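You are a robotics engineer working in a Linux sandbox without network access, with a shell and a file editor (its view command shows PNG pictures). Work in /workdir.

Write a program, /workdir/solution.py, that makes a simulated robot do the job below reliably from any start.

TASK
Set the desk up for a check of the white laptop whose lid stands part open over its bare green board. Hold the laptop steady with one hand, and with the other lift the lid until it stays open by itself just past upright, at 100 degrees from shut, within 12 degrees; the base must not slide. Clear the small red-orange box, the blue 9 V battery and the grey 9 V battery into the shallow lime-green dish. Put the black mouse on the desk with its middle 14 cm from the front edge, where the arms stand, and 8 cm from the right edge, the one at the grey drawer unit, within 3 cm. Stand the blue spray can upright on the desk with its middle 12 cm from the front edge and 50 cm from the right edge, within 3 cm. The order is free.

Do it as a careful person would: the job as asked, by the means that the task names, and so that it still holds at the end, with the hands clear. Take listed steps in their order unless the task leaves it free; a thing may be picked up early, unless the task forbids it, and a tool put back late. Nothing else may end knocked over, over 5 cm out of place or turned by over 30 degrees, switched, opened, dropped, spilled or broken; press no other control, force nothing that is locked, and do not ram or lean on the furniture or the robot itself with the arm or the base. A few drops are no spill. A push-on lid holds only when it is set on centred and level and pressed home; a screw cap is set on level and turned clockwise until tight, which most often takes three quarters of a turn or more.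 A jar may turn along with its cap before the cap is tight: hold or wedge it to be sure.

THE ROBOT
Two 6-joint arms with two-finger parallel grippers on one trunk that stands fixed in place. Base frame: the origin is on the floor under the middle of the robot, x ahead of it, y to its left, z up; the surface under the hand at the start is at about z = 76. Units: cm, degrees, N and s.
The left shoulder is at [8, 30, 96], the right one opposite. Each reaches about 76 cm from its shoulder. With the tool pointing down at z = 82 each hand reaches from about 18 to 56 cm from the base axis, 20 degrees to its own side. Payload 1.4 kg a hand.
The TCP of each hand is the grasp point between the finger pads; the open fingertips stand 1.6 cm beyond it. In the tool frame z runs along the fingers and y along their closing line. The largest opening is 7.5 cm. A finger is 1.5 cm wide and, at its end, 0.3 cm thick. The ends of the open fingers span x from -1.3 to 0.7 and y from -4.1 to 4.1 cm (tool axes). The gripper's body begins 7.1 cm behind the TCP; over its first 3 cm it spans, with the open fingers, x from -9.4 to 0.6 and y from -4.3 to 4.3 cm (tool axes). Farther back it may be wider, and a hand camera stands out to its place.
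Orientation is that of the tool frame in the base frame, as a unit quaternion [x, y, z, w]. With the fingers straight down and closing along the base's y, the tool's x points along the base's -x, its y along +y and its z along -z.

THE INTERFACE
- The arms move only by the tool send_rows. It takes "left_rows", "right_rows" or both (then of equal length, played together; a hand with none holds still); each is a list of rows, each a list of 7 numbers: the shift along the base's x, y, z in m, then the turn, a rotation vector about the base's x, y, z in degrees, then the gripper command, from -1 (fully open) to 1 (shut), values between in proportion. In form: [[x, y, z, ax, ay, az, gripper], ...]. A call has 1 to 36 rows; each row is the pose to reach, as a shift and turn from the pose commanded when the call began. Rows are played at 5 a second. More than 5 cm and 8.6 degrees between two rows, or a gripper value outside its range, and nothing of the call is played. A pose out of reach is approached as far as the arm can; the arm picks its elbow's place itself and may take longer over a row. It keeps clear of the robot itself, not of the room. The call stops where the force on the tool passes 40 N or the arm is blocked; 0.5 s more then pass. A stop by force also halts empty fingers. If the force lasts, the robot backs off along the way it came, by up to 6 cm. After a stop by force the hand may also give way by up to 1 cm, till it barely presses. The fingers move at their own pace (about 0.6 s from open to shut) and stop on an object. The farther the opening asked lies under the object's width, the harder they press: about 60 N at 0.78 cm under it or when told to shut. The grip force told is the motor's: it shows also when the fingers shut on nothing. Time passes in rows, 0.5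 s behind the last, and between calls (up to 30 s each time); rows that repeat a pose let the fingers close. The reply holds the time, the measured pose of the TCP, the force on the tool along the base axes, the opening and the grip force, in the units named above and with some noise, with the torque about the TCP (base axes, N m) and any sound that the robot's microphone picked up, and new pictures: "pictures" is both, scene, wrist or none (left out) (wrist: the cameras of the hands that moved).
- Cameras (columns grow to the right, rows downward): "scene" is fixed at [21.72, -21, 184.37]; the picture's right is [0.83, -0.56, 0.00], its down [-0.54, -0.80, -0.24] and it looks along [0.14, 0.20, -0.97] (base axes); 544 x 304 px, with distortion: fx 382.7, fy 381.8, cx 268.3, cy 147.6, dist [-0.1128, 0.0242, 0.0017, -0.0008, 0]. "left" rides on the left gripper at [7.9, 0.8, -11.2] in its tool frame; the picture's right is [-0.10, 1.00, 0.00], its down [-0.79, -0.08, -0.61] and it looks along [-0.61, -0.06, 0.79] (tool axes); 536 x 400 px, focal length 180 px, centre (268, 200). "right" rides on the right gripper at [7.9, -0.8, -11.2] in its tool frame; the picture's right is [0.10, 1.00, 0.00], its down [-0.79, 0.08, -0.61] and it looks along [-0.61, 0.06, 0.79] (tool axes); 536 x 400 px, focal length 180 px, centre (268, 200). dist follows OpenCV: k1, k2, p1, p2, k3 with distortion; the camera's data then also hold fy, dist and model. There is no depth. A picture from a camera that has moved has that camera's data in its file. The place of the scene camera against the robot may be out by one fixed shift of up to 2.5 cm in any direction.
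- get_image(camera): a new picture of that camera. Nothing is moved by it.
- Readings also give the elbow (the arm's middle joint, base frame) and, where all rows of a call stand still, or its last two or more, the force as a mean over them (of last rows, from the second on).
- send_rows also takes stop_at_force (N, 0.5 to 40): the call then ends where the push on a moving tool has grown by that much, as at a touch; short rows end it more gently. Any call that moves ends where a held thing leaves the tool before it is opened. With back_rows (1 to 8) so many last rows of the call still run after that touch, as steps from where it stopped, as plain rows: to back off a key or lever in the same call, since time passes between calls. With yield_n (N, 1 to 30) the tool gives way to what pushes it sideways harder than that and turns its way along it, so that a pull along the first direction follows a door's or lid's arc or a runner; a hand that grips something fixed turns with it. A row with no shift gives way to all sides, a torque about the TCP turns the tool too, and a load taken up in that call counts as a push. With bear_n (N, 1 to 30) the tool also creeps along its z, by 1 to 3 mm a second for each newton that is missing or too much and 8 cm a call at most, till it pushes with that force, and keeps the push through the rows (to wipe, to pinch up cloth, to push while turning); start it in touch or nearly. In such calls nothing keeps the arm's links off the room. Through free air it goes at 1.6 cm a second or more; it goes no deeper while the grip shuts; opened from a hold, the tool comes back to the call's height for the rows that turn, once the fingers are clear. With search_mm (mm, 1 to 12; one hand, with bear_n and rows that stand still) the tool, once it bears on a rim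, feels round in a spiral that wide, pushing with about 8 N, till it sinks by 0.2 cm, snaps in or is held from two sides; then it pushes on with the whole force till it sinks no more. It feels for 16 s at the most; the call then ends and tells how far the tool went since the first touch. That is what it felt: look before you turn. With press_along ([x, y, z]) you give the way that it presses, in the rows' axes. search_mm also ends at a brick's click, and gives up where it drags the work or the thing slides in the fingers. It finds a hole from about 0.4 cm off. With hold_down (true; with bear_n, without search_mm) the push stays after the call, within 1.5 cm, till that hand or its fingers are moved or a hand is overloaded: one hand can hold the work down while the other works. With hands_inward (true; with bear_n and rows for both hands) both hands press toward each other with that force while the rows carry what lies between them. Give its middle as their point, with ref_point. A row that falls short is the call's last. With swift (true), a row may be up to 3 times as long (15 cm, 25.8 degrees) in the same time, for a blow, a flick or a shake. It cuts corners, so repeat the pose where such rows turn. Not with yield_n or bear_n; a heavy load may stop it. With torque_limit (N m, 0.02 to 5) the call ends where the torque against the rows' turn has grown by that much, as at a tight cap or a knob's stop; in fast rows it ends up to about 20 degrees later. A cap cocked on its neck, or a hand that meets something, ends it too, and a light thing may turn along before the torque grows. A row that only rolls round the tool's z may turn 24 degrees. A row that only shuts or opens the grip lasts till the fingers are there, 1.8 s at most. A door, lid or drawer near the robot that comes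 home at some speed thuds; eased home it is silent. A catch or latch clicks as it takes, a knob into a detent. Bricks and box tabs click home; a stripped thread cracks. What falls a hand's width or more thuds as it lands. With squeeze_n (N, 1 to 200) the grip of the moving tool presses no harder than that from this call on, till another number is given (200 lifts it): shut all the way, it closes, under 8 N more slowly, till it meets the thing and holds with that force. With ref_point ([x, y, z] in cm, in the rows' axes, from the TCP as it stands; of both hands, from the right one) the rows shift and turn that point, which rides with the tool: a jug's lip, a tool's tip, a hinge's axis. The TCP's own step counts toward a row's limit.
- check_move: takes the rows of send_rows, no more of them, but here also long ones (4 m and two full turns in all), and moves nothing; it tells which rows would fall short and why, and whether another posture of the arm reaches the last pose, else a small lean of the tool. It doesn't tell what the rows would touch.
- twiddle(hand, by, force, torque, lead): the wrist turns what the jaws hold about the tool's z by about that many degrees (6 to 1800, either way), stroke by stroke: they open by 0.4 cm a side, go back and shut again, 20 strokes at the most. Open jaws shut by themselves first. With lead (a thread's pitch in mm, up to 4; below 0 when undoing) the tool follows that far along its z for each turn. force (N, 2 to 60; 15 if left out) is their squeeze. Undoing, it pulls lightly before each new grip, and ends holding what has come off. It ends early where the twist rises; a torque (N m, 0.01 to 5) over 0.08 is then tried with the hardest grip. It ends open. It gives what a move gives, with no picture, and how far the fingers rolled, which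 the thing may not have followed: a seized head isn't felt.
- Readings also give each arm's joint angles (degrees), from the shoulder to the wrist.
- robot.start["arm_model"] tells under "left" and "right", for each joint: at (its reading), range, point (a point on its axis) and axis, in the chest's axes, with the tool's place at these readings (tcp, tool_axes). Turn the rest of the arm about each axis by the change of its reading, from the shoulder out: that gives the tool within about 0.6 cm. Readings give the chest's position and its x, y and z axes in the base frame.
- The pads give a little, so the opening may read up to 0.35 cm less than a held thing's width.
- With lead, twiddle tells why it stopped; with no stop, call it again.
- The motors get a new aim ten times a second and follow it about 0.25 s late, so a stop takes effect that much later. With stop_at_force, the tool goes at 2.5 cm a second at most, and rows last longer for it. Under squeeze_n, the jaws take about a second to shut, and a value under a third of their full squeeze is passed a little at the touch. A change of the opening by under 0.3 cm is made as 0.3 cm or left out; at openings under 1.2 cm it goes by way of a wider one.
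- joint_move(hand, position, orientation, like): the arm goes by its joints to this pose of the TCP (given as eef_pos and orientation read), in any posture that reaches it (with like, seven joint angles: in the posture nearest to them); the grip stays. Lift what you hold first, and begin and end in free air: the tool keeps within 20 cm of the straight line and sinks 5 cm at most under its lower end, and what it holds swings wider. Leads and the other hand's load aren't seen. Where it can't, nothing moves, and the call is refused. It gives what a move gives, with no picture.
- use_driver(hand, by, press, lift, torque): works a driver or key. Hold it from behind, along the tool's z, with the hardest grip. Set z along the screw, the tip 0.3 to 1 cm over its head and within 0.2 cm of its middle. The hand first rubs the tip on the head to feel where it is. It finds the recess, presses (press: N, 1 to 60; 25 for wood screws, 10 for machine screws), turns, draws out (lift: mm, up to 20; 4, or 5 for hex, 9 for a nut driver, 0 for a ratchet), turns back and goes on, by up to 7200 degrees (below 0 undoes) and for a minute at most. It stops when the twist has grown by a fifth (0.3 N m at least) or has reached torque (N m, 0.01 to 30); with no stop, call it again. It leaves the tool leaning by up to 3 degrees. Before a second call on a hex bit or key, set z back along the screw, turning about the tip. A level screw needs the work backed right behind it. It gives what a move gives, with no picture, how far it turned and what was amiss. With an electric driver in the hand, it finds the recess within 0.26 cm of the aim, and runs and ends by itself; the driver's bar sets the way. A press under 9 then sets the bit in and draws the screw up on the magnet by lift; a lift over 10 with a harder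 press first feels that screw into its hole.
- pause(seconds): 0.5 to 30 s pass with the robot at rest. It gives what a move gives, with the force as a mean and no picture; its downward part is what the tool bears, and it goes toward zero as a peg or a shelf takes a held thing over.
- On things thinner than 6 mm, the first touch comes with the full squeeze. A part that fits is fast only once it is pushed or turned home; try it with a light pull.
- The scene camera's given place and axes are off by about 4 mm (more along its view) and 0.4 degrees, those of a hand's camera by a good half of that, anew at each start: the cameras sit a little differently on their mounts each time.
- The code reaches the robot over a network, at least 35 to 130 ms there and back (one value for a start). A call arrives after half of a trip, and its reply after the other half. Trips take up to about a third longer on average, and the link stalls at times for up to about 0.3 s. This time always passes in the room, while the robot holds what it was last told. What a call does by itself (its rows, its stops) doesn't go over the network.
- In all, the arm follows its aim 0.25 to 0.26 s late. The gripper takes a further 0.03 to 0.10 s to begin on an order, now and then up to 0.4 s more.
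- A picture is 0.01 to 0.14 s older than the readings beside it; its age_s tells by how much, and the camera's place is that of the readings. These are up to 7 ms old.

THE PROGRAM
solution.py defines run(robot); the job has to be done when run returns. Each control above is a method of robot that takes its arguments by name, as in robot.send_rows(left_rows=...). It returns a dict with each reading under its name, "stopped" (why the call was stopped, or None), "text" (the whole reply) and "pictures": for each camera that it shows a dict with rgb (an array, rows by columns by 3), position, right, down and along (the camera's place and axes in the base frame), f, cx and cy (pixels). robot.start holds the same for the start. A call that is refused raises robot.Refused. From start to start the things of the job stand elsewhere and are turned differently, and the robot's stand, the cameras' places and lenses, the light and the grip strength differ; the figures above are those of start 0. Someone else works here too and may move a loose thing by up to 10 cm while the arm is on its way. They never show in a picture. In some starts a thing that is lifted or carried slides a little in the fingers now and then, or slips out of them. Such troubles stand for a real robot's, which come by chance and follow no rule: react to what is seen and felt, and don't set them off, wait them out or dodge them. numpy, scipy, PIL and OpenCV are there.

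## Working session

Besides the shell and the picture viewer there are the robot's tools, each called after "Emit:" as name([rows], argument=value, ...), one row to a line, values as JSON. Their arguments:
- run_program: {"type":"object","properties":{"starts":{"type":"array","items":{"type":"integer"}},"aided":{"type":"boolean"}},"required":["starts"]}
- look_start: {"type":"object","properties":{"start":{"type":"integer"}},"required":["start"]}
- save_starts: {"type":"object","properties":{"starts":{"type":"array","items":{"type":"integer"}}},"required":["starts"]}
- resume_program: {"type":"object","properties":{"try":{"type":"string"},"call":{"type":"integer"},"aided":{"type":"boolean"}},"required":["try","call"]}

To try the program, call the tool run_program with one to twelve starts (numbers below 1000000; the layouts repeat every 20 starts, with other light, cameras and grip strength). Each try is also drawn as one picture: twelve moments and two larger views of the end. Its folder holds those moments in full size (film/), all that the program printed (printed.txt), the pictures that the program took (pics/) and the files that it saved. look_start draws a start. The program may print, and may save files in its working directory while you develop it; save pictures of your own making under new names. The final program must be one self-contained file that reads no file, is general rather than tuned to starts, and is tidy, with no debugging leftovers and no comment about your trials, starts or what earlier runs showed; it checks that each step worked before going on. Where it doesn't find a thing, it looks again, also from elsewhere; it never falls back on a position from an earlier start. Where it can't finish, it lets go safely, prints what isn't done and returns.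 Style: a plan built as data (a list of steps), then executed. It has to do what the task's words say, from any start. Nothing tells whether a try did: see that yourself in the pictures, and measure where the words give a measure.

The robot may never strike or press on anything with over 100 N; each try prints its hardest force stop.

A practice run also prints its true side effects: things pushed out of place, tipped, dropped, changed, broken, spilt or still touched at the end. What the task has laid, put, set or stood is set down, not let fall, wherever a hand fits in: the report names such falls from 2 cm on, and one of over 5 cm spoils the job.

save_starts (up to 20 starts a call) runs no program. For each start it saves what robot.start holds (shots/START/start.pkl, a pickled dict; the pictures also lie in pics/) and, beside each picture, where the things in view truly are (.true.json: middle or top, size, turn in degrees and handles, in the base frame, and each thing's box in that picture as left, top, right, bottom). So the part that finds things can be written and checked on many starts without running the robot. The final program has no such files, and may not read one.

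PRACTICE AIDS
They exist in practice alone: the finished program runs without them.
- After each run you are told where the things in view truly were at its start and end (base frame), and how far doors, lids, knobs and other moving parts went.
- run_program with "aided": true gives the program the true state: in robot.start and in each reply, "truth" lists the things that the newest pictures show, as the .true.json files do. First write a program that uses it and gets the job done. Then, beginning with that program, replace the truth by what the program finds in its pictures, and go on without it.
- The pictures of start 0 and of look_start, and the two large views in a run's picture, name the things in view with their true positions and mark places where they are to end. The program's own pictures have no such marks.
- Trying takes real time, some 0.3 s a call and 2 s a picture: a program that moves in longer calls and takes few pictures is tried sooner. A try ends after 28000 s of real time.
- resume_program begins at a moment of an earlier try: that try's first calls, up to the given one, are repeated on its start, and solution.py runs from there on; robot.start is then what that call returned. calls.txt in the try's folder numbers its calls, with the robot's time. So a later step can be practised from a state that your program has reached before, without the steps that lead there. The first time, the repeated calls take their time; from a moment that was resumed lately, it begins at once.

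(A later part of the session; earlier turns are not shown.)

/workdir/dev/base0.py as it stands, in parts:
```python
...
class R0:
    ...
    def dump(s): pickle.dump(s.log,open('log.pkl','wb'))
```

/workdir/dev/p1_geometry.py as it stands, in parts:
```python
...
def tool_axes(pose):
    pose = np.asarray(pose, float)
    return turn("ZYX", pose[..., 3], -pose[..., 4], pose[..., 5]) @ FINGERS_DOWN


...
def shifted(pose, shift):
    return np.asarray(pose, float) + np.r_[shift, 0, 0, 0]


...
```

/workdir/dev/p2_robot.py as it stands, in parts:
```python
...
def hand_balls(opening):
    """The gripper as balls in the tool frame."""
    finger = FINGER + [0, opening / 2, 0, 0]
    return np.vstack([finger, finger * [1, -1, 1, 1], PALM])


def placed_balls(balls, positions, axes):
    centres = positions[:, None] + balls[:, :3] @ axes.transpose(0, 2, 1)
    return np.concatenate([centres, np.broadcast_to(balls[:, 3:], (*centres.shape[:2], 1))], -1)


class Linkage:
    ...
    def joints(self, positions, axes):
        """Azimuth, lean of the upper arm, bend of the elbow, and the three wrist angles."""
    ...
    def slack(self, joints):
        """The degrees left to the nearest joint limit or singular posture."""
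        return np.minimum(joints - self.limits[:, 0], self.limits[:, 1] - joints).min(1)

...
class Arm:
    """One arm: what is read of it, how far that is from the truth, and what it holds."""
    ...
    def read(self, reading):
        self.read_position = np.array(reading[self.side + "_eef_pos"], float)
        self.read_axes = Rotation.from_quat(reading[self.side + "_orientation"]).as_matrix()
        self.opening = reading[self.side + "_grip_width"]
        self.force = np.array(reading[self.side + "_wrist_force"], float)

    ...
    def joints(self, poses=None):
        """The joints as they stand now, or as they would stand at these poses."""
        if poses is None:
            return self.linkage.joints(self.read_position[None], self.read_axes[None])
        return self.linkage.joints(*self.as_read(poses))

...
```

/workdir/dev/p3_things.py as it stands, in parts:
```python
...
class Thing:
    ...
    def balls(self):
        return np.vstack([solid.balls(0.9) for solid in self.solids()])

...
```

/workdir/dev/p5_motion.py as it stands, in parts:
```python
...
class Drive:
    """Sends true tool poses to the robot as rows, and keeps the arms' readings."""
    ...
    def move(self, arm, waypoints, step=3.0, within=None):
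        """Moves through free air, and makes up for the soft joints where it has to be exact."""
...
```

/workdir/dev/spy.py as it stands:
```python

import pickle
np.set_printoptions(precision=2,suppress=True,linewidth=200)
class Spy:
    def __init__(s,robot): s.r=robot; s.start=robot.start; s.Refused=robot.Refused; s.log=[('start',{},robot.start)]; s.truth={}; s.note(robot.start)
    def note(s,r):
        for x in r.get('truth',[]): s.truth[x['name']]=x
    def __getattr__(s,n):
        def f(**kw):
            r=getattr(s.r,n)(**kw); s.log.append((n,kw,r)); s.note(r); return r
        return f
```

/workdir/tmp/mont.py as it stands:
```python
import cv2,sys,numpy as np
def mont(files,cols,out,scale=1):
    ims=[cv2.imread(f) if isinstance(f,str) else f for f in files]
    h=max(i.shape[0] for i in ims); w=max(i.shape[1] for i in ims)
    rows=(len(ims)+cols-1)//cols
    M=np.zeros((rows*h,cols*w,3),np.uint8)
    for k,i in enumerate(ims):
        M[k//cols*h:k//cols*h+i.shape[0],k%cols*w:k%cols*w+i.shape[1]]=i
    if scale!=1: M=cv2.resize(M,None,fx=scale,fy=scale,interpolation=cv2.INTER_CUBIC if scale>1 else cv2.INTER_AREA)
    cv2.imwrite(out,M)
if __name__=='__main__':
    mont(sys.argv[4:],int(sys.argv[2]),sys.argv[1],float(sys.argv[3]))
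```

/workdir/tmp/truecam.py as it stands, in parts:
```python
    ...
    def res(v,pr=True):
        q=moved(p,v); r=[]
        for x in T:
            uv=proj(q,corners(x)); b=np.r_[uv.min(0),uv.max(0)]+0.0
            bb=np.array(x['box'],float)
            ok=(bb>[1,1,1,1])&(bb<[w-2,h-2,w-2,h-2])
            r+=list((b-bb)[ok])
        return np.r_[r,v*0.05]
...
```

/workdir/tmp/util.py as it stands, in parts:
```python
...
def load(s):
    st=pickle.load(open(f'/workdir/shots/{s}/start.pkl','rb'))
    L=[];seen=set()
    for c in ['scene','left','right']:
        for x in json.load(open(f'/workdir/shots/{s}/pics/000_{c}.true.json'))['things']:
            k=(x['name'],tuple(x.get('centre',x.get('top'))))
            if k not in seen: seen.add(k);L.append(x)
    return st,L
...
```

View /workdir/tmp/a.png

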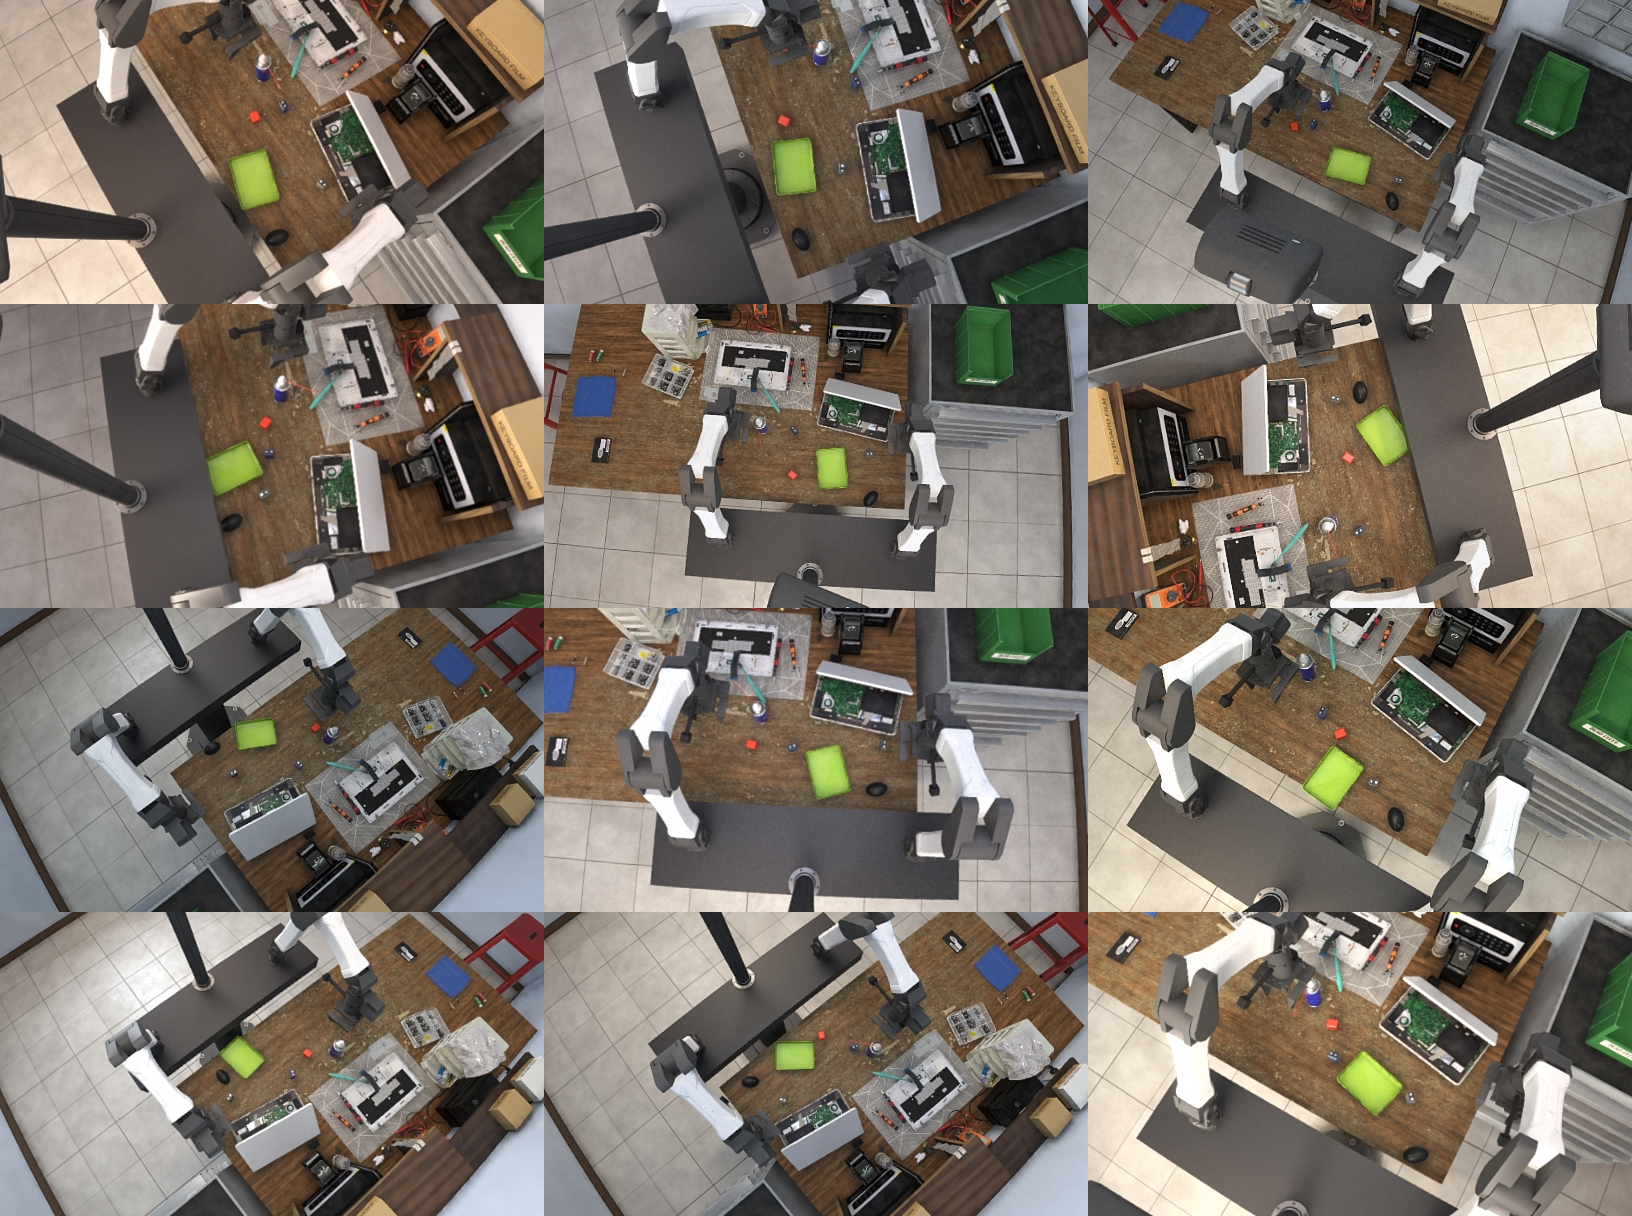

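```bash
cd /workdir; cat tmp/truecam.py | head -40; python3 tmp/truecam.py 2>&1 | tail -22; cat > tmp/surv.py <<'E'
import sys; sys.path.insert(0,'/workdir/tmp')
from util import *
exec(''.join(open('/workdir/dev/'+f).read() for f in('p1_geometry.py','p2_robot.py','p3_things.py','p5_motion.py')))
st=load(0)[0]; A={s:Arm(s,st) for s in('left','right')}
cams=np.array([load(s)[0]['pictures']['scene']['position'] for s in range(20)])
X,Y=np.meshgrid(np.arange(20,60,3.),np.arange(-32,36,3.)); P=np.c_[X.ravel(),Y.ravel(),np.full(X.size,77.)]
def hidden(c,B):
    d=P-c; L=np.linalg.norm(d,axis=1); d/=L[:,None]; v=B[:,:3]-c; t=d@v.T
    return (((v**2).sum(1)-t**2<B[:,3]**2)&(t>0)&(t<L[:,None])).any(1)
for side,sg in(('left',1),('right',-1)):
    a=A[side]; res=[]
    for x,y,z,yaw,p in product((22,26,30,34,38),(30,34,38,42,46),(99,103,107),(25,35,45,55,65),(10,20,30,40)):
        pose=np.array([[x,sg*y,z,-sg*yaw,p,0.]]); J=a.joints(pose)
        if a.linkage.slack(J)[0]<12: continue
        ax=tool_axes(pose); H=placed_balls(hand_balls(7.5),pose[:,:3],ax)[0]; B=np.vstack([H,a.linkage.balls(J)[0]])
        occ=np.mean([hidden(c,B[::2]).mean() for c in cams[[0,2,3,5,6,12,13,14]]])
        if occ>.01: continue
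        c=pose[0,:3]+ax[0]@[7.9,.8*sg,-11.2]; D=(P-c)@ax[0]
        zc=D@[-.61,-.06*sg,.79]; u=D@[-.1*sg,1,0]/zc*180; v=D@[-.79,-.08*sg,-.61]/zc*180
        vis=(zc>0)&(abs(u)<260)&(abs(v)<195)&~hidden(c,H[:-3])
        w=(P[:,1]*sg>-8)
        res.append(((vis/np.linalg.norm(D,axis=1))[w].mean()*100,vis[w].mean(),vis.mean(),occ,x,sg*y,z,-sg*yaw,p,*J[0]))
    print(side); print(np.array(sorted(res)[::-1][:10]))
E
python3 tmp/surv.py
```

```text
import sys; sys.path.insert(0,'/workdir/tmp')
from util import *
from scipy.optimize import least_squares
def corners(x):
    c=np.array(x['centre']);R=Rot.from_euler('z',x['yaw'],degrees=True).as_matrix()
    g=np.array([[i,j,k] for i in(-1,1) for j in(-1,1) for k in(-1,1)])*np.array(x['size'])/2
    return c+g@R.T
def moved(p,v):
    q=dict(p); R=Rot.from_rotvec(v[3:],degrees=True).as_matrix()
    q['position']=np.array(p['position'])+v[:3]
    for k in('right','down','along'): q[k]=R@np.array(p[k])
    return q
def truecam(s,c):
    st,_=load(s); p=st['pictures'][c]
    T=json.load(open(f'/workdir/shots/{s}/pics/000_{c}.true.json'))['things']
    T=[x for x in T if x['name'] in('opened laptop','small orange box','green parts dish','9 V battery','woven work mat','touchpad bracket') and 'box' in x]
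    h,w=p['rgb'].shape[:2]
    def res(v,pr=True):
        q=moved(p,v); r=[]
        for x in T:
            uv=proj(q,corners(x)); b=np.r_[uv.min(0),uv.max(0)]+0.0
            bb=np.array(x['box'],float)
            ok=(bb>[1,1,1,1])&(bb<[w-2,h-2,w-2,h-2])
            r+=list((b-bb)[ok])
        return np.r_[r,v*0.05]
    o=least_squares(res,np.zeros(6),loss='soft_l1',f_scale=.7)
    return o.x,res(o.x)[:-6]
if __name__=='__main__':
  for s in range(0,20,2):
    for c in('scene','left','right'):
        v,r=truecam(s,c); print(s,c,v,len(r),np.median(np.abs(r)).round(2),np.abs(r).max().round(1))
4 right [-0.87  0.22 -0.07 -2.1  -4.84  2.81] 21 1.47 28.8
6 scene [-3.45  6.09  2.31 -3.85 -2.4   0.98] 28 0.89 24.3
6 left [ 0.16  0.32 -0.81  1.56 -0.57 -3.09] 17 1.97 44.9
6 right [-1.29 -3.38  2.84  0.73  3.52  1.21] 21 1.52 33.3
8 scene [ 5.32 10.94  5.11 -6.63  3.02  0.71] 26 0.67 6.3
8 left [-0.23  1.14 -0.5  -1.32  0.15 -2.46] 21 2.17 42.7
8 right [ 0.23 -7.47  3.66  0.21  4.6   1.55] 17 3.9 70.3
10 scene [-6.56  8.9   2.89 -4.02 -3.27  0.18] 28 0.4 18.8
10 left [ 1.19  2.74  1.63  1.17  2.23 -0.77] 22 6.14 104.3
10 right [-1.36  1.69 -0.42 -2.94 -4.21 -2.19] 13 1.56 21.7
12 scene [-6.31  4.8  -1.5  -2.98 -3.08  0.18] 24 0.64 3.2
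12 left [-0.72  1.25  3.46 -0.37  3.13  2.36] 11 0.54 16.4
12 right [ 0.36 -0.51  1.69 -1.59  1.52  4.43] 18 1.56 9.9
14 scene [-1.18  3.15 -0.34 -1.33 -0.6   0.24] 28 0.46 17.6
14 left [-1.21 -0.52 -0.45  2.08 -2.97  0.49] 21 1.6 21.4
14 right [ 1.22 -1.02 -0.38  2.95  2.21 -1.49] 11 0.96 29.1
16 scene [ 1.31 -0.4  -0.38  0.07 -0.02 -0.  ] 28 0.32 17.5
16 left [-1.65  1.79  5.69  0.21  1.74  3.12] 22 6.16 36.2
16 right [ 0.76  0.03  2.53 -1.45  6.45 -1.46] 17 1.72 25.8
18 scene [ 3.16  3.74  1.57 -1.15  0.93  0.1 ] 28 0.34 9.4
18 left [-2.18  3.01  1.85 -0.18 -1.83  0.8 ] 21 5.96 45.2
18 right [-1.66  3.79 -1.72 -3.62 -3.78 -6.58] 9 1.29 16.7
left
[[  2.25   0.97   0.92   0.    38.    34.    99.   -65.    30.    15.01   6.98  95.08  72.23 -29.5  -78.51]
 [  2.24   0.98   0.93   0.    34.    34.    99.   -65.    30.    17.19  -1.05 103.51  73.05 -29.69 -81.  ]
 [  2.23   0.95   0.92   0.01  30.    30.    99.   -65.    30.    10.44 -12.68 113.81  70.61 -28.94 -73.31]
 [  2.22   0.94   0.92   0.01  34.    30.    99.   -65.    30.     8.87  -4.3  106.76  68.43 -28.71 -71.53]
 [  2.22   0.92   0.9    0.01  38.    30.    99.   -65.    30.     7.7    4.12  98.38  67.76 -28.52 -70.22]
 [  2.21   0.96   0.86   0.    38.    34.    99.   -65.    20.     9.77   8.52  92.11  73.91 -19.27 -73.84]
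 [  2.21   0.97   0.87   0.    34.    34.    99.   -55.    20.    10.99  -1.46 102.84  70.2  -18.2  -64.63]
 [  2.2    0.98   0.92   0.    30.    34.    99.   -55.    30.    19.73 -12.16 113.42  70.09 -28.84 -72.5 ]
 [  2.19   0.96   0.91   0.    34.    34.    99.   -55.    30.    16.81  -4.3  106.82  67.27 -28.36 -69.23]
 [  2.19   0.98   0.92   0.    30.    34.    99.   -65.    30.    20.07  -8.83 110.56  75.43 -29.88 -84.31]]
right
[[  2.22   0.98   0.92   0.    38.   -34.    99.    65.    30.   -15.05   6.96  95.12  72.22  29.5   78.55]
 [  2.21   0.99   0.93   0.    34.   -34.    99.    65.    30.   -17.23  -1.06 103.54  73.06  29.7   81.05]
 [  2.18   0.97   0.9    0.    38.   -34.    99.    55.    30.   -14.67   3.73  98.92  66.02  27.96  66.84]
 [  2.18   0.98   0.92   0.    34.   -34.    99.    55.    30.   -16.86  -4.32 106.85  67.27  28.37  69.27]
 [  2.17   0.99   0.93   0.    30.   -34.    99.    55.    30.   -19.78 -12.18 113.46  70.1   28.85  72.56]
 [  2.17   0.99   0.93   0.    30.   -34.    99.    65.    30.   -20.12  -8.84 110.59  75.44  29.88  84.37]
 [  2.16   0.95   0.96   0.    38.   -34.    99.    65.    40.   -20.22   6.63  97.8   71.57  39.83  83.77]
 [  2.16   0.96   0.97   0.    34.   -34.    99.    65.    40.   -23.14  -0.77 105.56  73.65  39.97  87.58]
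 [  2.15   0.95   0.85   0.01  38.   -34.    99.    55.    20.    -9.64   6.97  94.03  70.14  18.    63.23]
 [  2.14   0.96   0.9    0.    34.   -34.    99.    45.    30.   -16.17  -7.36 109.92  61.88  25.98  57.56]]
```

```bash
cd /workdir; cat > dev/x_data.py <<'E'
def run(robot):
    robot=Spy(robot); D=Drive(robot); L,R=D.arms['left'],D.arms['right']
    try:
        for a in (L,R):
            p=a.pose(); D.move(a,[np.r_[min(p[0],36),p[1],100,0,10,0] if 0 else shifted(p,[0,0,5]),np.r_[min(p[0],34),p[1],100,0,10,0]])
        for x,y,z,yaw,pitch in ((31,35,100,58,30),(33,22,100,25,15),(38,19,98,85,10)):
            D.move(L,[np.array([x,y,z,-yaw,pitch,0.])]); D.move(R,[np.array([x,-y,z,yaw,pitch,0.])])
            for c in('scene','left','right'): robot.get_image(camera=c)
    finally:
        pickle.dump(robot.log,open('log.pkl','wb'))
E
cat dev/p1_geometry.py dev/p2_robot.py dev/p3_things.py dev/p5_motion.py dev/spy.py dev/x_data.py > solution.py
```

```text
(no output)
```

Emit:
run_program(starts=[1,2,3,4,5,6], aided=true)

```text
start 1: the program ran to its end; ended at 22 s after 17 calls; force stops 0; side effects: none; picture: runs/006_start1/film.png
truly, at the start (base frame, cm): opened laptop middle [61.7, -9.3, 76.9], turned -100.0 degrees; laptop lid middle [66.1, -10.1, 85.7], turned to 55.0 degrees (shut 0.0, open 130.0); wireless mouse middle [29.7, -18.9, 77.5], turned -171.0 degrees; bare desk edge top [37.5, 41.0, 76.0], turned -90.0 degrees; small orange box middle [36.6, 13.8, 77.2], turned -135.0 degrees; green parts dish middle [34.8, 0.8, 76.9], turned -104.0 degrees; 9 V battery middle [59.3, 17.0, 78.4], turned 99.0 degrees; 9 V battery middle [47.0, -4.3, 78.4], turned -114.0 degrees; contact cleaner can middle [52.8, 27.8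, 81.3], turned -30.0 degrees; spray button middle [51.6, 28.0, 87.7], slid to -0.0 (shut 0.0, open 0.2); old toothbrush middle [66.0, 25.7, 77.3], turned 37.0 degrees; touchpad bracket middle [64.8, 45.2, 76.2], turned -94.0 degrees; keyboard ribbon middle [71.8, 31.5, 77.2], its own corners [[66.8, 32.8, 76.5], [66.8, 30.4, 76.9], [76.8, 30.1, 77.0], [77.0, 32.5, 77.0]], 100% lying open; laptop fan middle [59.9, 0.2, 77.2], turned to 0.0 degrees (shut 0.0, open 360.0); woven work mat middle [77.3, 30.0, 76.1], turned -92.0 degrees; laptop top case middle [78.3, 32.9, 76.8], turned -93.0 degrees
truly, at the end (base frame, cm): opened laptop middle [61.7, -9.3, 76.9], turned -100.0 degrees; laptop lid middle [66.1, -10.1, 85.7], turned to 55.0 degrees (shut 0.0, open 130.0); wireless mouse middle [29.7, -18.9, 77.5], turned -171.0 degrees; bare desk edge top [37.5, 41.0, 76.0], turned -90.0 degrees; small orange box middle [36.6, 13.8, 77.2], turned -135.0 degrees; green parts dish middle [34.8, 0.8, 76.9], turned -104.0 degrees; 9 V battery middle [59.3, 17.0, 78.4], turned 99.0 degrees; 9 V battery middle [47.0, -4.3, 78.4], turned -114.0 degrees; contact cleaner can middle [52.8, 27.8, 81.3], turned -30.0 degrees; spray button middle [51.6, 28.0, 87.7], slid to -0.0 (shut 0.0, open 0.2); old toothbrush middle [66.0, 25.7, 77.3], turned 37.0 degrees; laptop fan middle [59.9, 0.2, 77.2], turned to 0.0 degrees (shut 0.0, open 360.0); keyboard ribbon middle [71.8, 31.5, 77.2], its own corners [[66.8, 32.8, 76.5], [66.8, 30.4, 76.9], [76.8, 30.1, 77.0], [77.0, 32.5, 77.0]], 100% lying open; touchpad bracket middle [64.8, 45.2, 76.2], turned -94.0 degrees; red precision screwdriver middle [74.1, 17.9, 76.9], turned 86.0 degrees
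truly, parts that move: laptop lid turns from 0 (shut) to 130 (open) degrees: 55 at the start, 55 to 55 on the way, 55 at the end; spray button slides from 0 (shut) to 2 (open) mm: -0 at the start, -0 to -0 on the way, -0 at the end; laptop fan turns from 0 (shut) to 360 (open) degrees: 0 at the start, 0 to 0 on the way, 0 at the end

start 2: the program ran to its end; ended at 21 s after 17 calls; force stops 0; side effects: none; picture: runs/006_start2/film.png
truly, at the start (base frame, cm): opened laptop middle [61.7, -9.3, 76.9], turned -100.0 degrees; laptop lid middle [66.1, -10.1, 85.7], turned to 55.0 degrees (shut 0.0, open 130.0); wireless mouse middle [30.6, -15.6, 77.5], turned -48.0 degrees; bare desk edge top [37.5, 41.0, 76.0], turned -90.0 degrees; small orange box middle [40.0, 29.1, 77.2], turned -51.0 degrees; green parts dish middle [35.2, 4.3, 76.9], turned -79.0 degrees; 9 V battery middle [43.8, 22.9, 78.4], turned 178.0 degrees; 9 V battery middle [37.7, -14.3, 78.4], turned 98.0 degrees; contact cleaner can middle [53.1, 22.9, 81.3], turned -105.0 degrees; spray button middle [53.0, 24.1, 87.7], slid to -0.0 (shut 0.0, open 0.2); old toothbrush middle [66.0, 25.7, 77.3], turned 37.0 degrees; touchpad bracket middle [64.8, 45.2, 76.2], turned -94.0 degrees; keyboard ribbon middle [71.8, 31.5, 77.2], its own corners [[66.8, 32.8, 76.5], [66.8, 30.4, 76.9], [76.8, 30.1, 77.0], [77.0, 32.5, 77.0]], 100% lying open; laptop fan middle [59.9, 0.2, 77.2], turned to 0.0 degrees (shut 0.0, open 360.0); woven work mat middle [77.3, 30.0, 76.1], turned -92.0 degrees; laptop top case middle [78.3, 32.9, 76.8], turned -93.0 degrees
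truly, at the end (base frame, cm): opened laptop middle [61.7, -9.3, 76.9], turned -100.0 degrees; laptop lid middle [66.1, -10.1, 85.7], turned to 55.0 degrees (shut 0.0, open 130.0); wireless mouse middle [30.6, -15.6, 77.5], turned -48.0 degrees; bare desk edge top [37.5, 41.0, 76.0], turned -90.0 degrees; small orange box middle [40.0, 29.1, 77.2], turned -51.0 degrees; green parts dish middle [35.2, 4.3, 76.9], turned -79.0 degrees; 9 V battery middle [43.8, 22.9, 78.4], turned 178.0 degrees; 9 V battery middle [37.7, -14.3, 78.4], turned 98.0 degrees; contact cleaner can middle [53.1, 22.9, 81.3], turned -105.0 degrees; spray button middle [53.0, 24.1, 87.7], slid to -0.0 (shut 0.0, open 0.2); old toothbrush middle [66.0, 25.7, 77.3], turned 37.0 degrees; laptop fan middle [59.9, 0.2, 77.2], turned to 0.0 degrees (shut 0.0, open 360.0); keyboard ribbon middle [71.8, 31.5, 77.2], its own corners [[66.8, 32.8, 76.5], [66.8, 30.4, 76.9], [76.8, 30.1, 77.0], [77.0, 32.5, 77.0]], 100% lying open; touchpad bracket middle [64.8, 45.2, 76.2], turned -94.0 degrees; red precision screwdriver middle [74.1, 17.9, 76.9], turned 86.0 degrees
truly, parts that move: laptop lid turns from 0 (shut) to 130 (open) degrees: 55 at the start, 55 to 55 on the way, 55 at the end; spray button slides from 0 (shut) to 2 (open) mm: -0 at the start, -0 to -0 on the way, -0 at the end; laptop fan turns from 0 (shut) to 360 (open) degrees: 0 at the start, 0 to 0 on the way, 0 at the end

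start 3: the program ran to its end; ended at 21 s after 17 calls; force stops 0; side effects: none; picture: runs/006_start3/film.png
truly, at the start (base frame, cm): opened laptop middle [51.7, -14.3, 76.9], turned -100.0 degrees; laptop lid middle [56.1, -15.1, 85.7], turned to 55.0 degrees (shut 0.0, open 130.0); wireless mouse middle [19.0, -11.7, 77.5], turned -73.0 degrees; bare desk edge top [27.5, 36.0, 76.0], turned -90.0 degrees; small orange box middle [35.2, 14.2, 77.2], turned -50.0 degrees; green parts dish middle [22.5, 3.3, 76.9], turned -168.0 degrees; 9 V battery middle [33.8, 4.5, 78.4], turned 165.0 degrees; 9 V battery middle [29.6, -6.6, 78.4], turned 13.0 degrees; contact cleaner can middle [41.9, 22.0, 81.3], turned 122.0 degrees; spray button middle [42.9, 21.2, 87.7], slid to -0.0 (shut 0.0, open 0.2); old toothbrush middle [56.0, 20.7, 77.3], turned 37.0 degrees; touchpad bracket middle [54.8, 40.2, 76.2], turned -94.0 degrees; keyboard ribbon middle [61.8, 26.5, 77.2], its own corners [[56.8, 27.8, 76.5], [56.8, 25.4, 76.9], [66.8, 25.1, 77.0], [67.0, 27.5, 77.0]], 100% lying open; woven work mat middle [67.3, 25.0, 76.1], turned -92.0 degrees; laptop top case middle [68.3, 27.9, 76.8], turned -93.0 degrees; laptop fan middle [49.9, -4.8, 77.2], turned to 0.0 degrees (shut 0.0, open 360.0)
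truly, at the end (base frame, cm): opened laptop middle [51.7, -14.3, 76.9], turned -100.0 degrees; laptop lid middle [56.1, -15.1, 85.7], turned to 55.0 degrees (shut 0.0, open 130.0); wireless mouse middle [19.0, -11.7, 77.5], turned -73.0 degrees; bare desk edge top [27.5, 36.0, 76.0], turned -90.0 degrees; small orange box middle [35.2, 14.2, 77.2], turned -50.0 degrees; green parts dish middle [22.5, 3.3, 76.9], turned -168.0 degrees; 9 V battery middle [33.8, 4.5, 78.4], turned 165.0 degrees; 9 V battery middle [29.6, -6.6, 78.4], turned 13.0 degrees; contact cleaner can middle [41.9, 22.0, 81.3], turned 122.0 degrees; spray button middle [42.9, 21.2, 87.7], slid to -0.0 (shut 0.0, open 0.2); old toothbrush middle [56.0, 20.7, 77.3], turned 37.0 degrees; laptop fan middle [49.9, -4.8, 77.2], turned to 0.0 degrees (shut 0.0, open 360.0); keyboard ribbon middle [61.8, 26.5, 77.2], its own corners [[56.8, 27.8, 76.5], [56.8, 25.4, 76.9], [66.8, 25.1, 77.0], [67.0, 27.5, 77.0]], 100% lying open; red precision screwdriver middle [64.1, 12.9, 76.9], turned 86.0 degrees; card reader middle [65.7, -6.8, 76.7], turned -100.0 degrees; woven work mat middle [67.3, 25.0, 76.1], turned -92.0 degrees
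truly, parts that move: laptop lid turns from 0 (shut) to 130 (open) degrees: 55 at the start, 55 to 55 on the way, 55 at the end; spray button slides from 0 (shut) to 2 (open) mm: -0 at the start, -0 to -0 on the way, -0 at the end; laptop fan turns from 0 (shut) to 360 (open) degrees: 0 at the start, 0 to 0 on the way, 0 at the end

start 4: the program ran to its end; ended at 21 s after 17 calls; force stops 0; side effects: none; picture: runs/006_start4/film.png
truly, at the start (base frame, cm): opened laptop middle [56.7, -14.3, 76.9], turned -100.0 degrees; laptop lid middle [61.1, -15.1, 85.7], turned to 55.0 degrees (shut 0.0, open 130.0); wireless mouse middle [23.3, -20.9, 77.5], turned -127.0 degrees; bare desk edge top [32.5, 36.0, 76.0], turned -90.0 degrees; small orange box middle [30.3, 8.9, 77.2], turned -32.0 degrees; green parts dish middle [33.7, -5.7, 76.9], turned 8.0 degrees; 9 V battery middle [47.1, 9.4, 78.4], turned 44.0 degrees; 9 V battery middle [39.6, -19.1, 78.4], turned 97.0 degrees; contact cleaner can middle [47.8, 21.9, 81.3], turned -8.0 degrees; spray button middle [46.6, 21.7, 87.7], slid to -0.0 (shut 0.0, open 0.2); touchpad bracket middle [59.8, 40.2, 76.2], turned -94.0 degrees; old toothbrush middle [61.0, 20.7, 77.3], turned 37.0 degrees; keyboard ribbon middle [66.8, 26.5, 77.2], its own corners [[61.8, 27.8, 76.5], [61.8, 25.4, 76.9], [71.8, 25.1, 77.0], [72.0, 27.5, 77.0]], 100% lying open; laptop fan middle [54.9, -4.8, 77.2], turned to 0.0 degrees (shut 0.0, open 360.0); woven work mat middle [72.3, 25.0, 76.1], turned -92.0 degrees; laptop top case middle [73.3, 27.9, 76.8], turned -93.0 degrees
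truly, at the end (base frame, cm): opened laptop middle [56.7, -14.3, 76.9], turned -100.0 degrees; laptop lid middle [61.1, -15.1, 85.7], turned to 55.0 degrees (shut 0.0, open 130.0); wireless mouse middle [23.3, -20.9, 77.5], turned -127.0 degrees; bare desk edge top [32.5, 36.0, 76.0], turned -90.0 degrees; small orange box middle [30.3, 8.9, 77.2], turned -32.0 degrees; green parts dish middle [33.7, -5.7, 76.9], turned 8.0 degrees; 9 V battery middle [47.1, 9.4, 78.4], turned 44.0 degrees; 9 V battery middle [39.6, -19.1, 78.4], turned 97.0 degrees; contact cleaner can middle [47.8, 21.9, 81.3], turned -8.0 degrees; spray button middle [46.6, 21.7, 87.7], slid to -0.0 (shut 0.0, open 0.2); laptop fan middle [54.9, -4.8, 77.2], turned to 0.0 degrees (shut 0.0, open 360.0); old toothbrush middle [61.0, 20.7, 77.3], turned 37.0 degrees; keyboard ribbon middle [66.8, 26.5, 77.2], its own corners [[61.8, 27.8, 76.5], [61.8, 25.4, 76.9], [71.8, 25.1, 77.0], [72.0, 27.5, 77.0]], 100% lying open; touchpad bracket middle [59.8, 40.2, 76.2], turned -94.0 degrees; red precision screwdriver middle [69.1, 12.9, 76.9], turned 86.0 degrees; card reader middle [70.7, -6.8, 76.7], turned -100.0 degrees
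truly, parts that move: laptop lid turns from 0 (shut) to 130 (open) degrees: 55 at the start, 55 to 55 on the way, 55 at the end; spray button slides from 0 (shut) to 2 (open) mm: -0 at the start, -0 to -0 on the way, -0 at the end; laptop fan turns from 0 (shut) to 360 (open) degrees: 0 at the start, 0 to 0 on the way, 0 at the end

start 5: the program ran to its end; ended at 21 s after 17 calls; force stops 0; side effects: none; picture: runs/006_start5/film.png
truly, at the start (base frame, cm): opened laptop middle [51.7, -14.3, 76.9], turned -100.0 degrees; laptop lid middle [56.1, -15.1, 85.7], turned to 55.0 degrees (shut 0.0, open 130.0); wireless mouse middle [25.4, -18.5, 77.5], turned 167.0 degrees; bare desk edge top [27.5, 36.0, 76.0], turned -90.0 degrees; small orange box middle [33.4, -0.3, 77.2], turned 42.0 degrees; green parts dish middle [21.4, -4.1, 76.9], turned -68.0 degrees; 9 V battery middle [35.3, 20.7, 78.4], turned -161.0 degrees; 9 V battery middle [32.9, -17.5, 78.4], turned 149.0 degrees; contact cleaner can middle [43.0, 16.9, 81.3], turned -104.0 degrees; spray button middle [42.9, 18.1, 87.7], slid to -0.0 (shut 0.0, open 0.2); old toothbrush middle [56.0, 20.7, 77.3], turned 37.0 degrees; touchpad bracket middle [54.8, 40.2, 76.2], turned -94.0 degrees; keyboard ribbon middle [61.8, 26.5, 77.2], its own corners [[56.8, 27.8, 76.5], [56.8, 25.4, 76.9], [66.8, 25.1, 77.0], [67.0, 27.5, 77.0]], 100% lying open; woven work mat middle [67.3, 25.0, 76.1], turned -92.0 degrees; laptop top case middle [68.3, 27.9, 76.8], turned -93.0 degrees; laptop fan middle [49.9, -4.8, 77.2], turned to 0.0 degrees (shut 0.0, open 360.0)
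truly, at the end (base frame, cm): opened laptop middle [51.7, -14.3, 76.9], turned -100.0 degrees; laptop lid middle [56.1, -15.1, 85.7], turned to 55.0 degrees (shut 0.0, open 130.0); wireless mouse middle [25.4, -18.5, 77.5], turned 167.0 degrees; bare desk edge top [27.5, 36.0, 76.0], turned -90.0 degrees; small orange box middle [33.4, -0.3, 77.2], turned 42.0 degrees; green parts dish middle [21.4, -4.1, 76.9], turned -68.0 degrees; 9 V battery middle [35.3, 20.7, 78.4], turned -161.0 degrees; 9 V battery middle [32.9, -17.5, 78.4], turned 149.0 degrees; contact cleaner can middle [43.0, 16.9, 81.3], turned -104.0 degrees; spray button middle [42.9, 18.1, 87.7], slid to -0.0 (shut 0.0, open 0.2); old toothbrush middle [56.0, 20.7, 77.3], turned 37.0 degrees; laptop fan middle [49.9, -4.8, 77.2], turned to 0.0 degrees (shut 0.0, open 360.0); keyboard ribbon middle [61.8, 26.5, 77.2], its own corners [[56.8, 27.8, 76.5], [56.8, 25.4, 76.9], [66.8, 25.1, 77.0], [67.0, 27.5, 77.0]], 100% lying open; touchpad bracket middle [54.8, 40.2, 76.2], turned -94.0 degrees; red precision screwdriver middle [64.1, 12.9, 76.9], turned 86.0 degrees; woven work mat middle [67.3, 25.0, 76.1], turned -92.0 degrees
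truly, parts that move: laptop lid turns from 0 (shut) to 130 (open) degrees: 55 at the start, 55 to 55 on the way, 55 at the end; spray button slides from 0 (shut) to 2 (open) mm: -0 at the start, -0 to -0 on the way, -0 at the end; laptop fan turns from 0 (shut) to 360 (open) degrees: 0 at the start, 0 to 0 on the way, 0 at the end

start 6: the program ran to its end; ended at 21 s after 17 calls; force stops 0; side effects: none; picture: runs/006_start6/film.png
truly, at the start (base frame, cm): opened laptop middle [61.7, -9.3, 76.9], turned -100.0 degrees; laptop lid middle [66.1, -10.1, 85.7], turned to 55.0 degrees (shut 0.0, open 130.0); wireless mouse middle [27.5, -10.3, 77.5], turned -7.0 degrees; bare desk edge top [37.5, 41.0, 76.0], turned -90.0 degrees; small orange box middle [46.3, 26.2, 77.2], turned -177.0 degrees; green parts dish middle [33.5, 6.4, 76.9], turned -119.0 degrees; 9 V battery middle [53.7, 11.3, 78.4], turned 9.0 degrees; 9 V battery middle [41.2, -9.6, 78.4], turned -101.0 degrees; contact cleaner can middle [52.6, 27.7, 81.3], turned 174.0 degrees; spray button middle [53.8, 28.0, 87.7], slid to -0.0 (shut 0.0, open 0.2); old toothbrush middle [66.0, 25.7, 77.3], turned 37.0 degrees; touchpad bracket middle [64.8, 45.2, 76.2], turned -94.0 degrees; keyboard ribbon middle [71.8, 31.5, 77.2], its own corners [[66.8, 32.8, 76.5], [66.8, 30.4, 76.9], [76.8, 30.1, 77.0], [77.0, 32.5, 77.0]], 100% lying open; laptop fan middle [59.9, 0.2, 77.2], turned to 0.0 degrees (shut 0.0, open 360.0); woven work mat middle [77.3, 30.0, 76.1], turned -92.0 degrees; laptop top case middle [78.3, 32.9, 76.8], turned -93.0 degrees
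truly, at the end (base frame, cm): opened laptop middle [61.7, -9.3, 76.9], turned -100.0 degrees; laptop lid middle [66.1, -10.1, 85.7], turned to 55.0 degrees (shut 0.0, open 130.0); wireless mouse middle [27.5, -10.3, 77.5], turned -7.0 degrees; bare desk edge top [37.5, 41.0, 76.0], turned -90.0 degrees; small orange box middle [46.3, 26.2, 77.2], turned -177.0 degrees; green parts dish middle [33.5, 6.4, 76.9], turned -119.0 degrees; 9 V battery middle [53.7, 11.3, 78.4], turned 9.0 degrees; 9 V battery middle [41.2, -9.6, 78.4], turned -101.0 degrees; contact cleaner can middle [52.6, 27.7, 81.3], turned 174.0 degrees; spray button middle [53.8, 28.0, 87.7], slid to -0.0 (shut 0.0, open 0.2); old toothbrush middle [66.0, 25.7, 77.3], turned 37.0 degrees; laptop fan middle [59.9, 0.2, 77.2], turned to 0.0 degrees (shut 0.0, open 360.0); keyboard ribbon middle [71.8, 31.5, 77.2], its own corners [[66.8, 32.8, 76.5], [66.8, 30.4, 76.9], [76.8, 30.1, 77.0], [77.0, 32.5, 77.0]], 100% lying open; touchpad bracket middle [64.8, 45.2, 76.2], turned -94.0 degrees; red precision screwdriver middle [74.1, 17.9, 76.9], turned 86.0 degrees
truly, parts that move: laptop lid turns from 0 (shut) to 130 (open) degrees: 55 at the start, 55 to 55 on the way, 55 at the end; spray button slides from 0 (shut) to 2 (open) mm: -0 at the start, -0 to -0 on the way, -0 at the end; laptop fan turns from 0 (shut) to 360 (open) degrees: 0 at the start, 0 to 0 on the way, 0 at the end
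```

Emit:
save_starts(starts=[20,21,22,23,24,25,26,27,28,29,30,31,32,33,34,35,36,37,38,39])

```text
shots/20: start.pkl, pics/000_scene.true.json, pics/000_right.true.json, pics/000_left.true.json
shots/21: start.pkl, pics/000_scene.true.json, pics/000_right.true.json, pics/000_left.true.json
shots/22: start.pkl, pics/000_scene.true.json, pics/000_right.true.json, pics/000_left.true.json
shots/23: start.pkl, pics/000_scene.true.json, pics/000_right.true.json, pics/000_left.true.json
shots/24: start.pkl, pics/000_scene.true.json, pics/000_right.true.json, pics/000_left.true.json
shots/25: start.pkl, pics/000_scene.true.json, pics/000_right.true.json, pics/000_left.true.json
shots/26: start.pkl, pics/000_scene.true.json, pics/000_right.true.json, pics/000_left.true.json
shots/27: start.pkl, pics/000_scene.true.json, pics/000_right.true.json, pics/000_left.true.json
shots/28: start.pkl, pics/000_scene.true.json, pics/000_right.true.json, pics/000_left.true.json
shots/29: start.pkl, pics/000_scene.true.json, pics/000_right.true.json, pics/000_left.true.json
shots/30: start.pkl, pics/000_scene.true.json, pics/000_right.true.json, pics/000_left.true.json
shots/31: start.pkl, pics/000_scene.true.json, pics/000_right.true.json, pics/000_left.true.json
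shots/32: start.pkl, pics/000_scene.true.json, pics/000_right.true.json, pics/000_left.true.json
shots/33: start.pkl, pics/000_scene.true.json, pics/000_right.true.json, pics/000_left.true.json
shots/34: start.pkl, pics/000_scene.true.json, pics/000_right.true.json, pics/000_left.true.json
shots/35: start.pkl, pics/000_scene.true.json, pics/000_right.true.json, pics/000_left.true.json
shots/36: start.pkl, pics/000_scene.true.json, pics/000_right.true.json, pics/000_left.true.json
shots/37: start.pkl, pics/000_scene.true.json, pics/000_right.true.json, pics/000_left.true.json
shots/38: start.pkl, pics/000_scene.true.json, pics/000_right.true.json, pics/000_left.true.json
shots/39: start.pkl, pics/000_scene.true.json, pics/000_right.true.json, pics/000_left.true.json
```

```bash
cd /workdir; ls runs/006_start1/pics/*.png; python3 - <<'E'
import sys; sys.path.insert(0,'tmp')
import glob
from mont import mont
F=[]
for s in (1,3,6):
    f=sorted(glob.glob(f'runs/006_start{s}/pics/*.png'))[3:]
    F+=f[:3]
f=sorted(glob.glob(f'runs/006_start3/pics/*.png'))[3:]
F+=[f[4],f[7],f[8]]
mont(F,3,'tmp/a.png')
E
```

```text
runs/006_start1/pics/000_left.png
runs/006_start1/pics/000_right.png
runs/006_start1/pics/000_scene.png
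runs/006_start1/pics/006_scene.png
runs/006_start1/pics/007_left.png
runs/006_start1/pics/008_right.png
runs/006_start1/pics/011_scene.png
runs/006_start1/pics/012_left.png
runs/006_start1/pics/013_right.png
runs/006_start1/pics/017_scene.png
runs/006_start1/pics/018_left.png
runs/006_start1/pics/019_right.png
```

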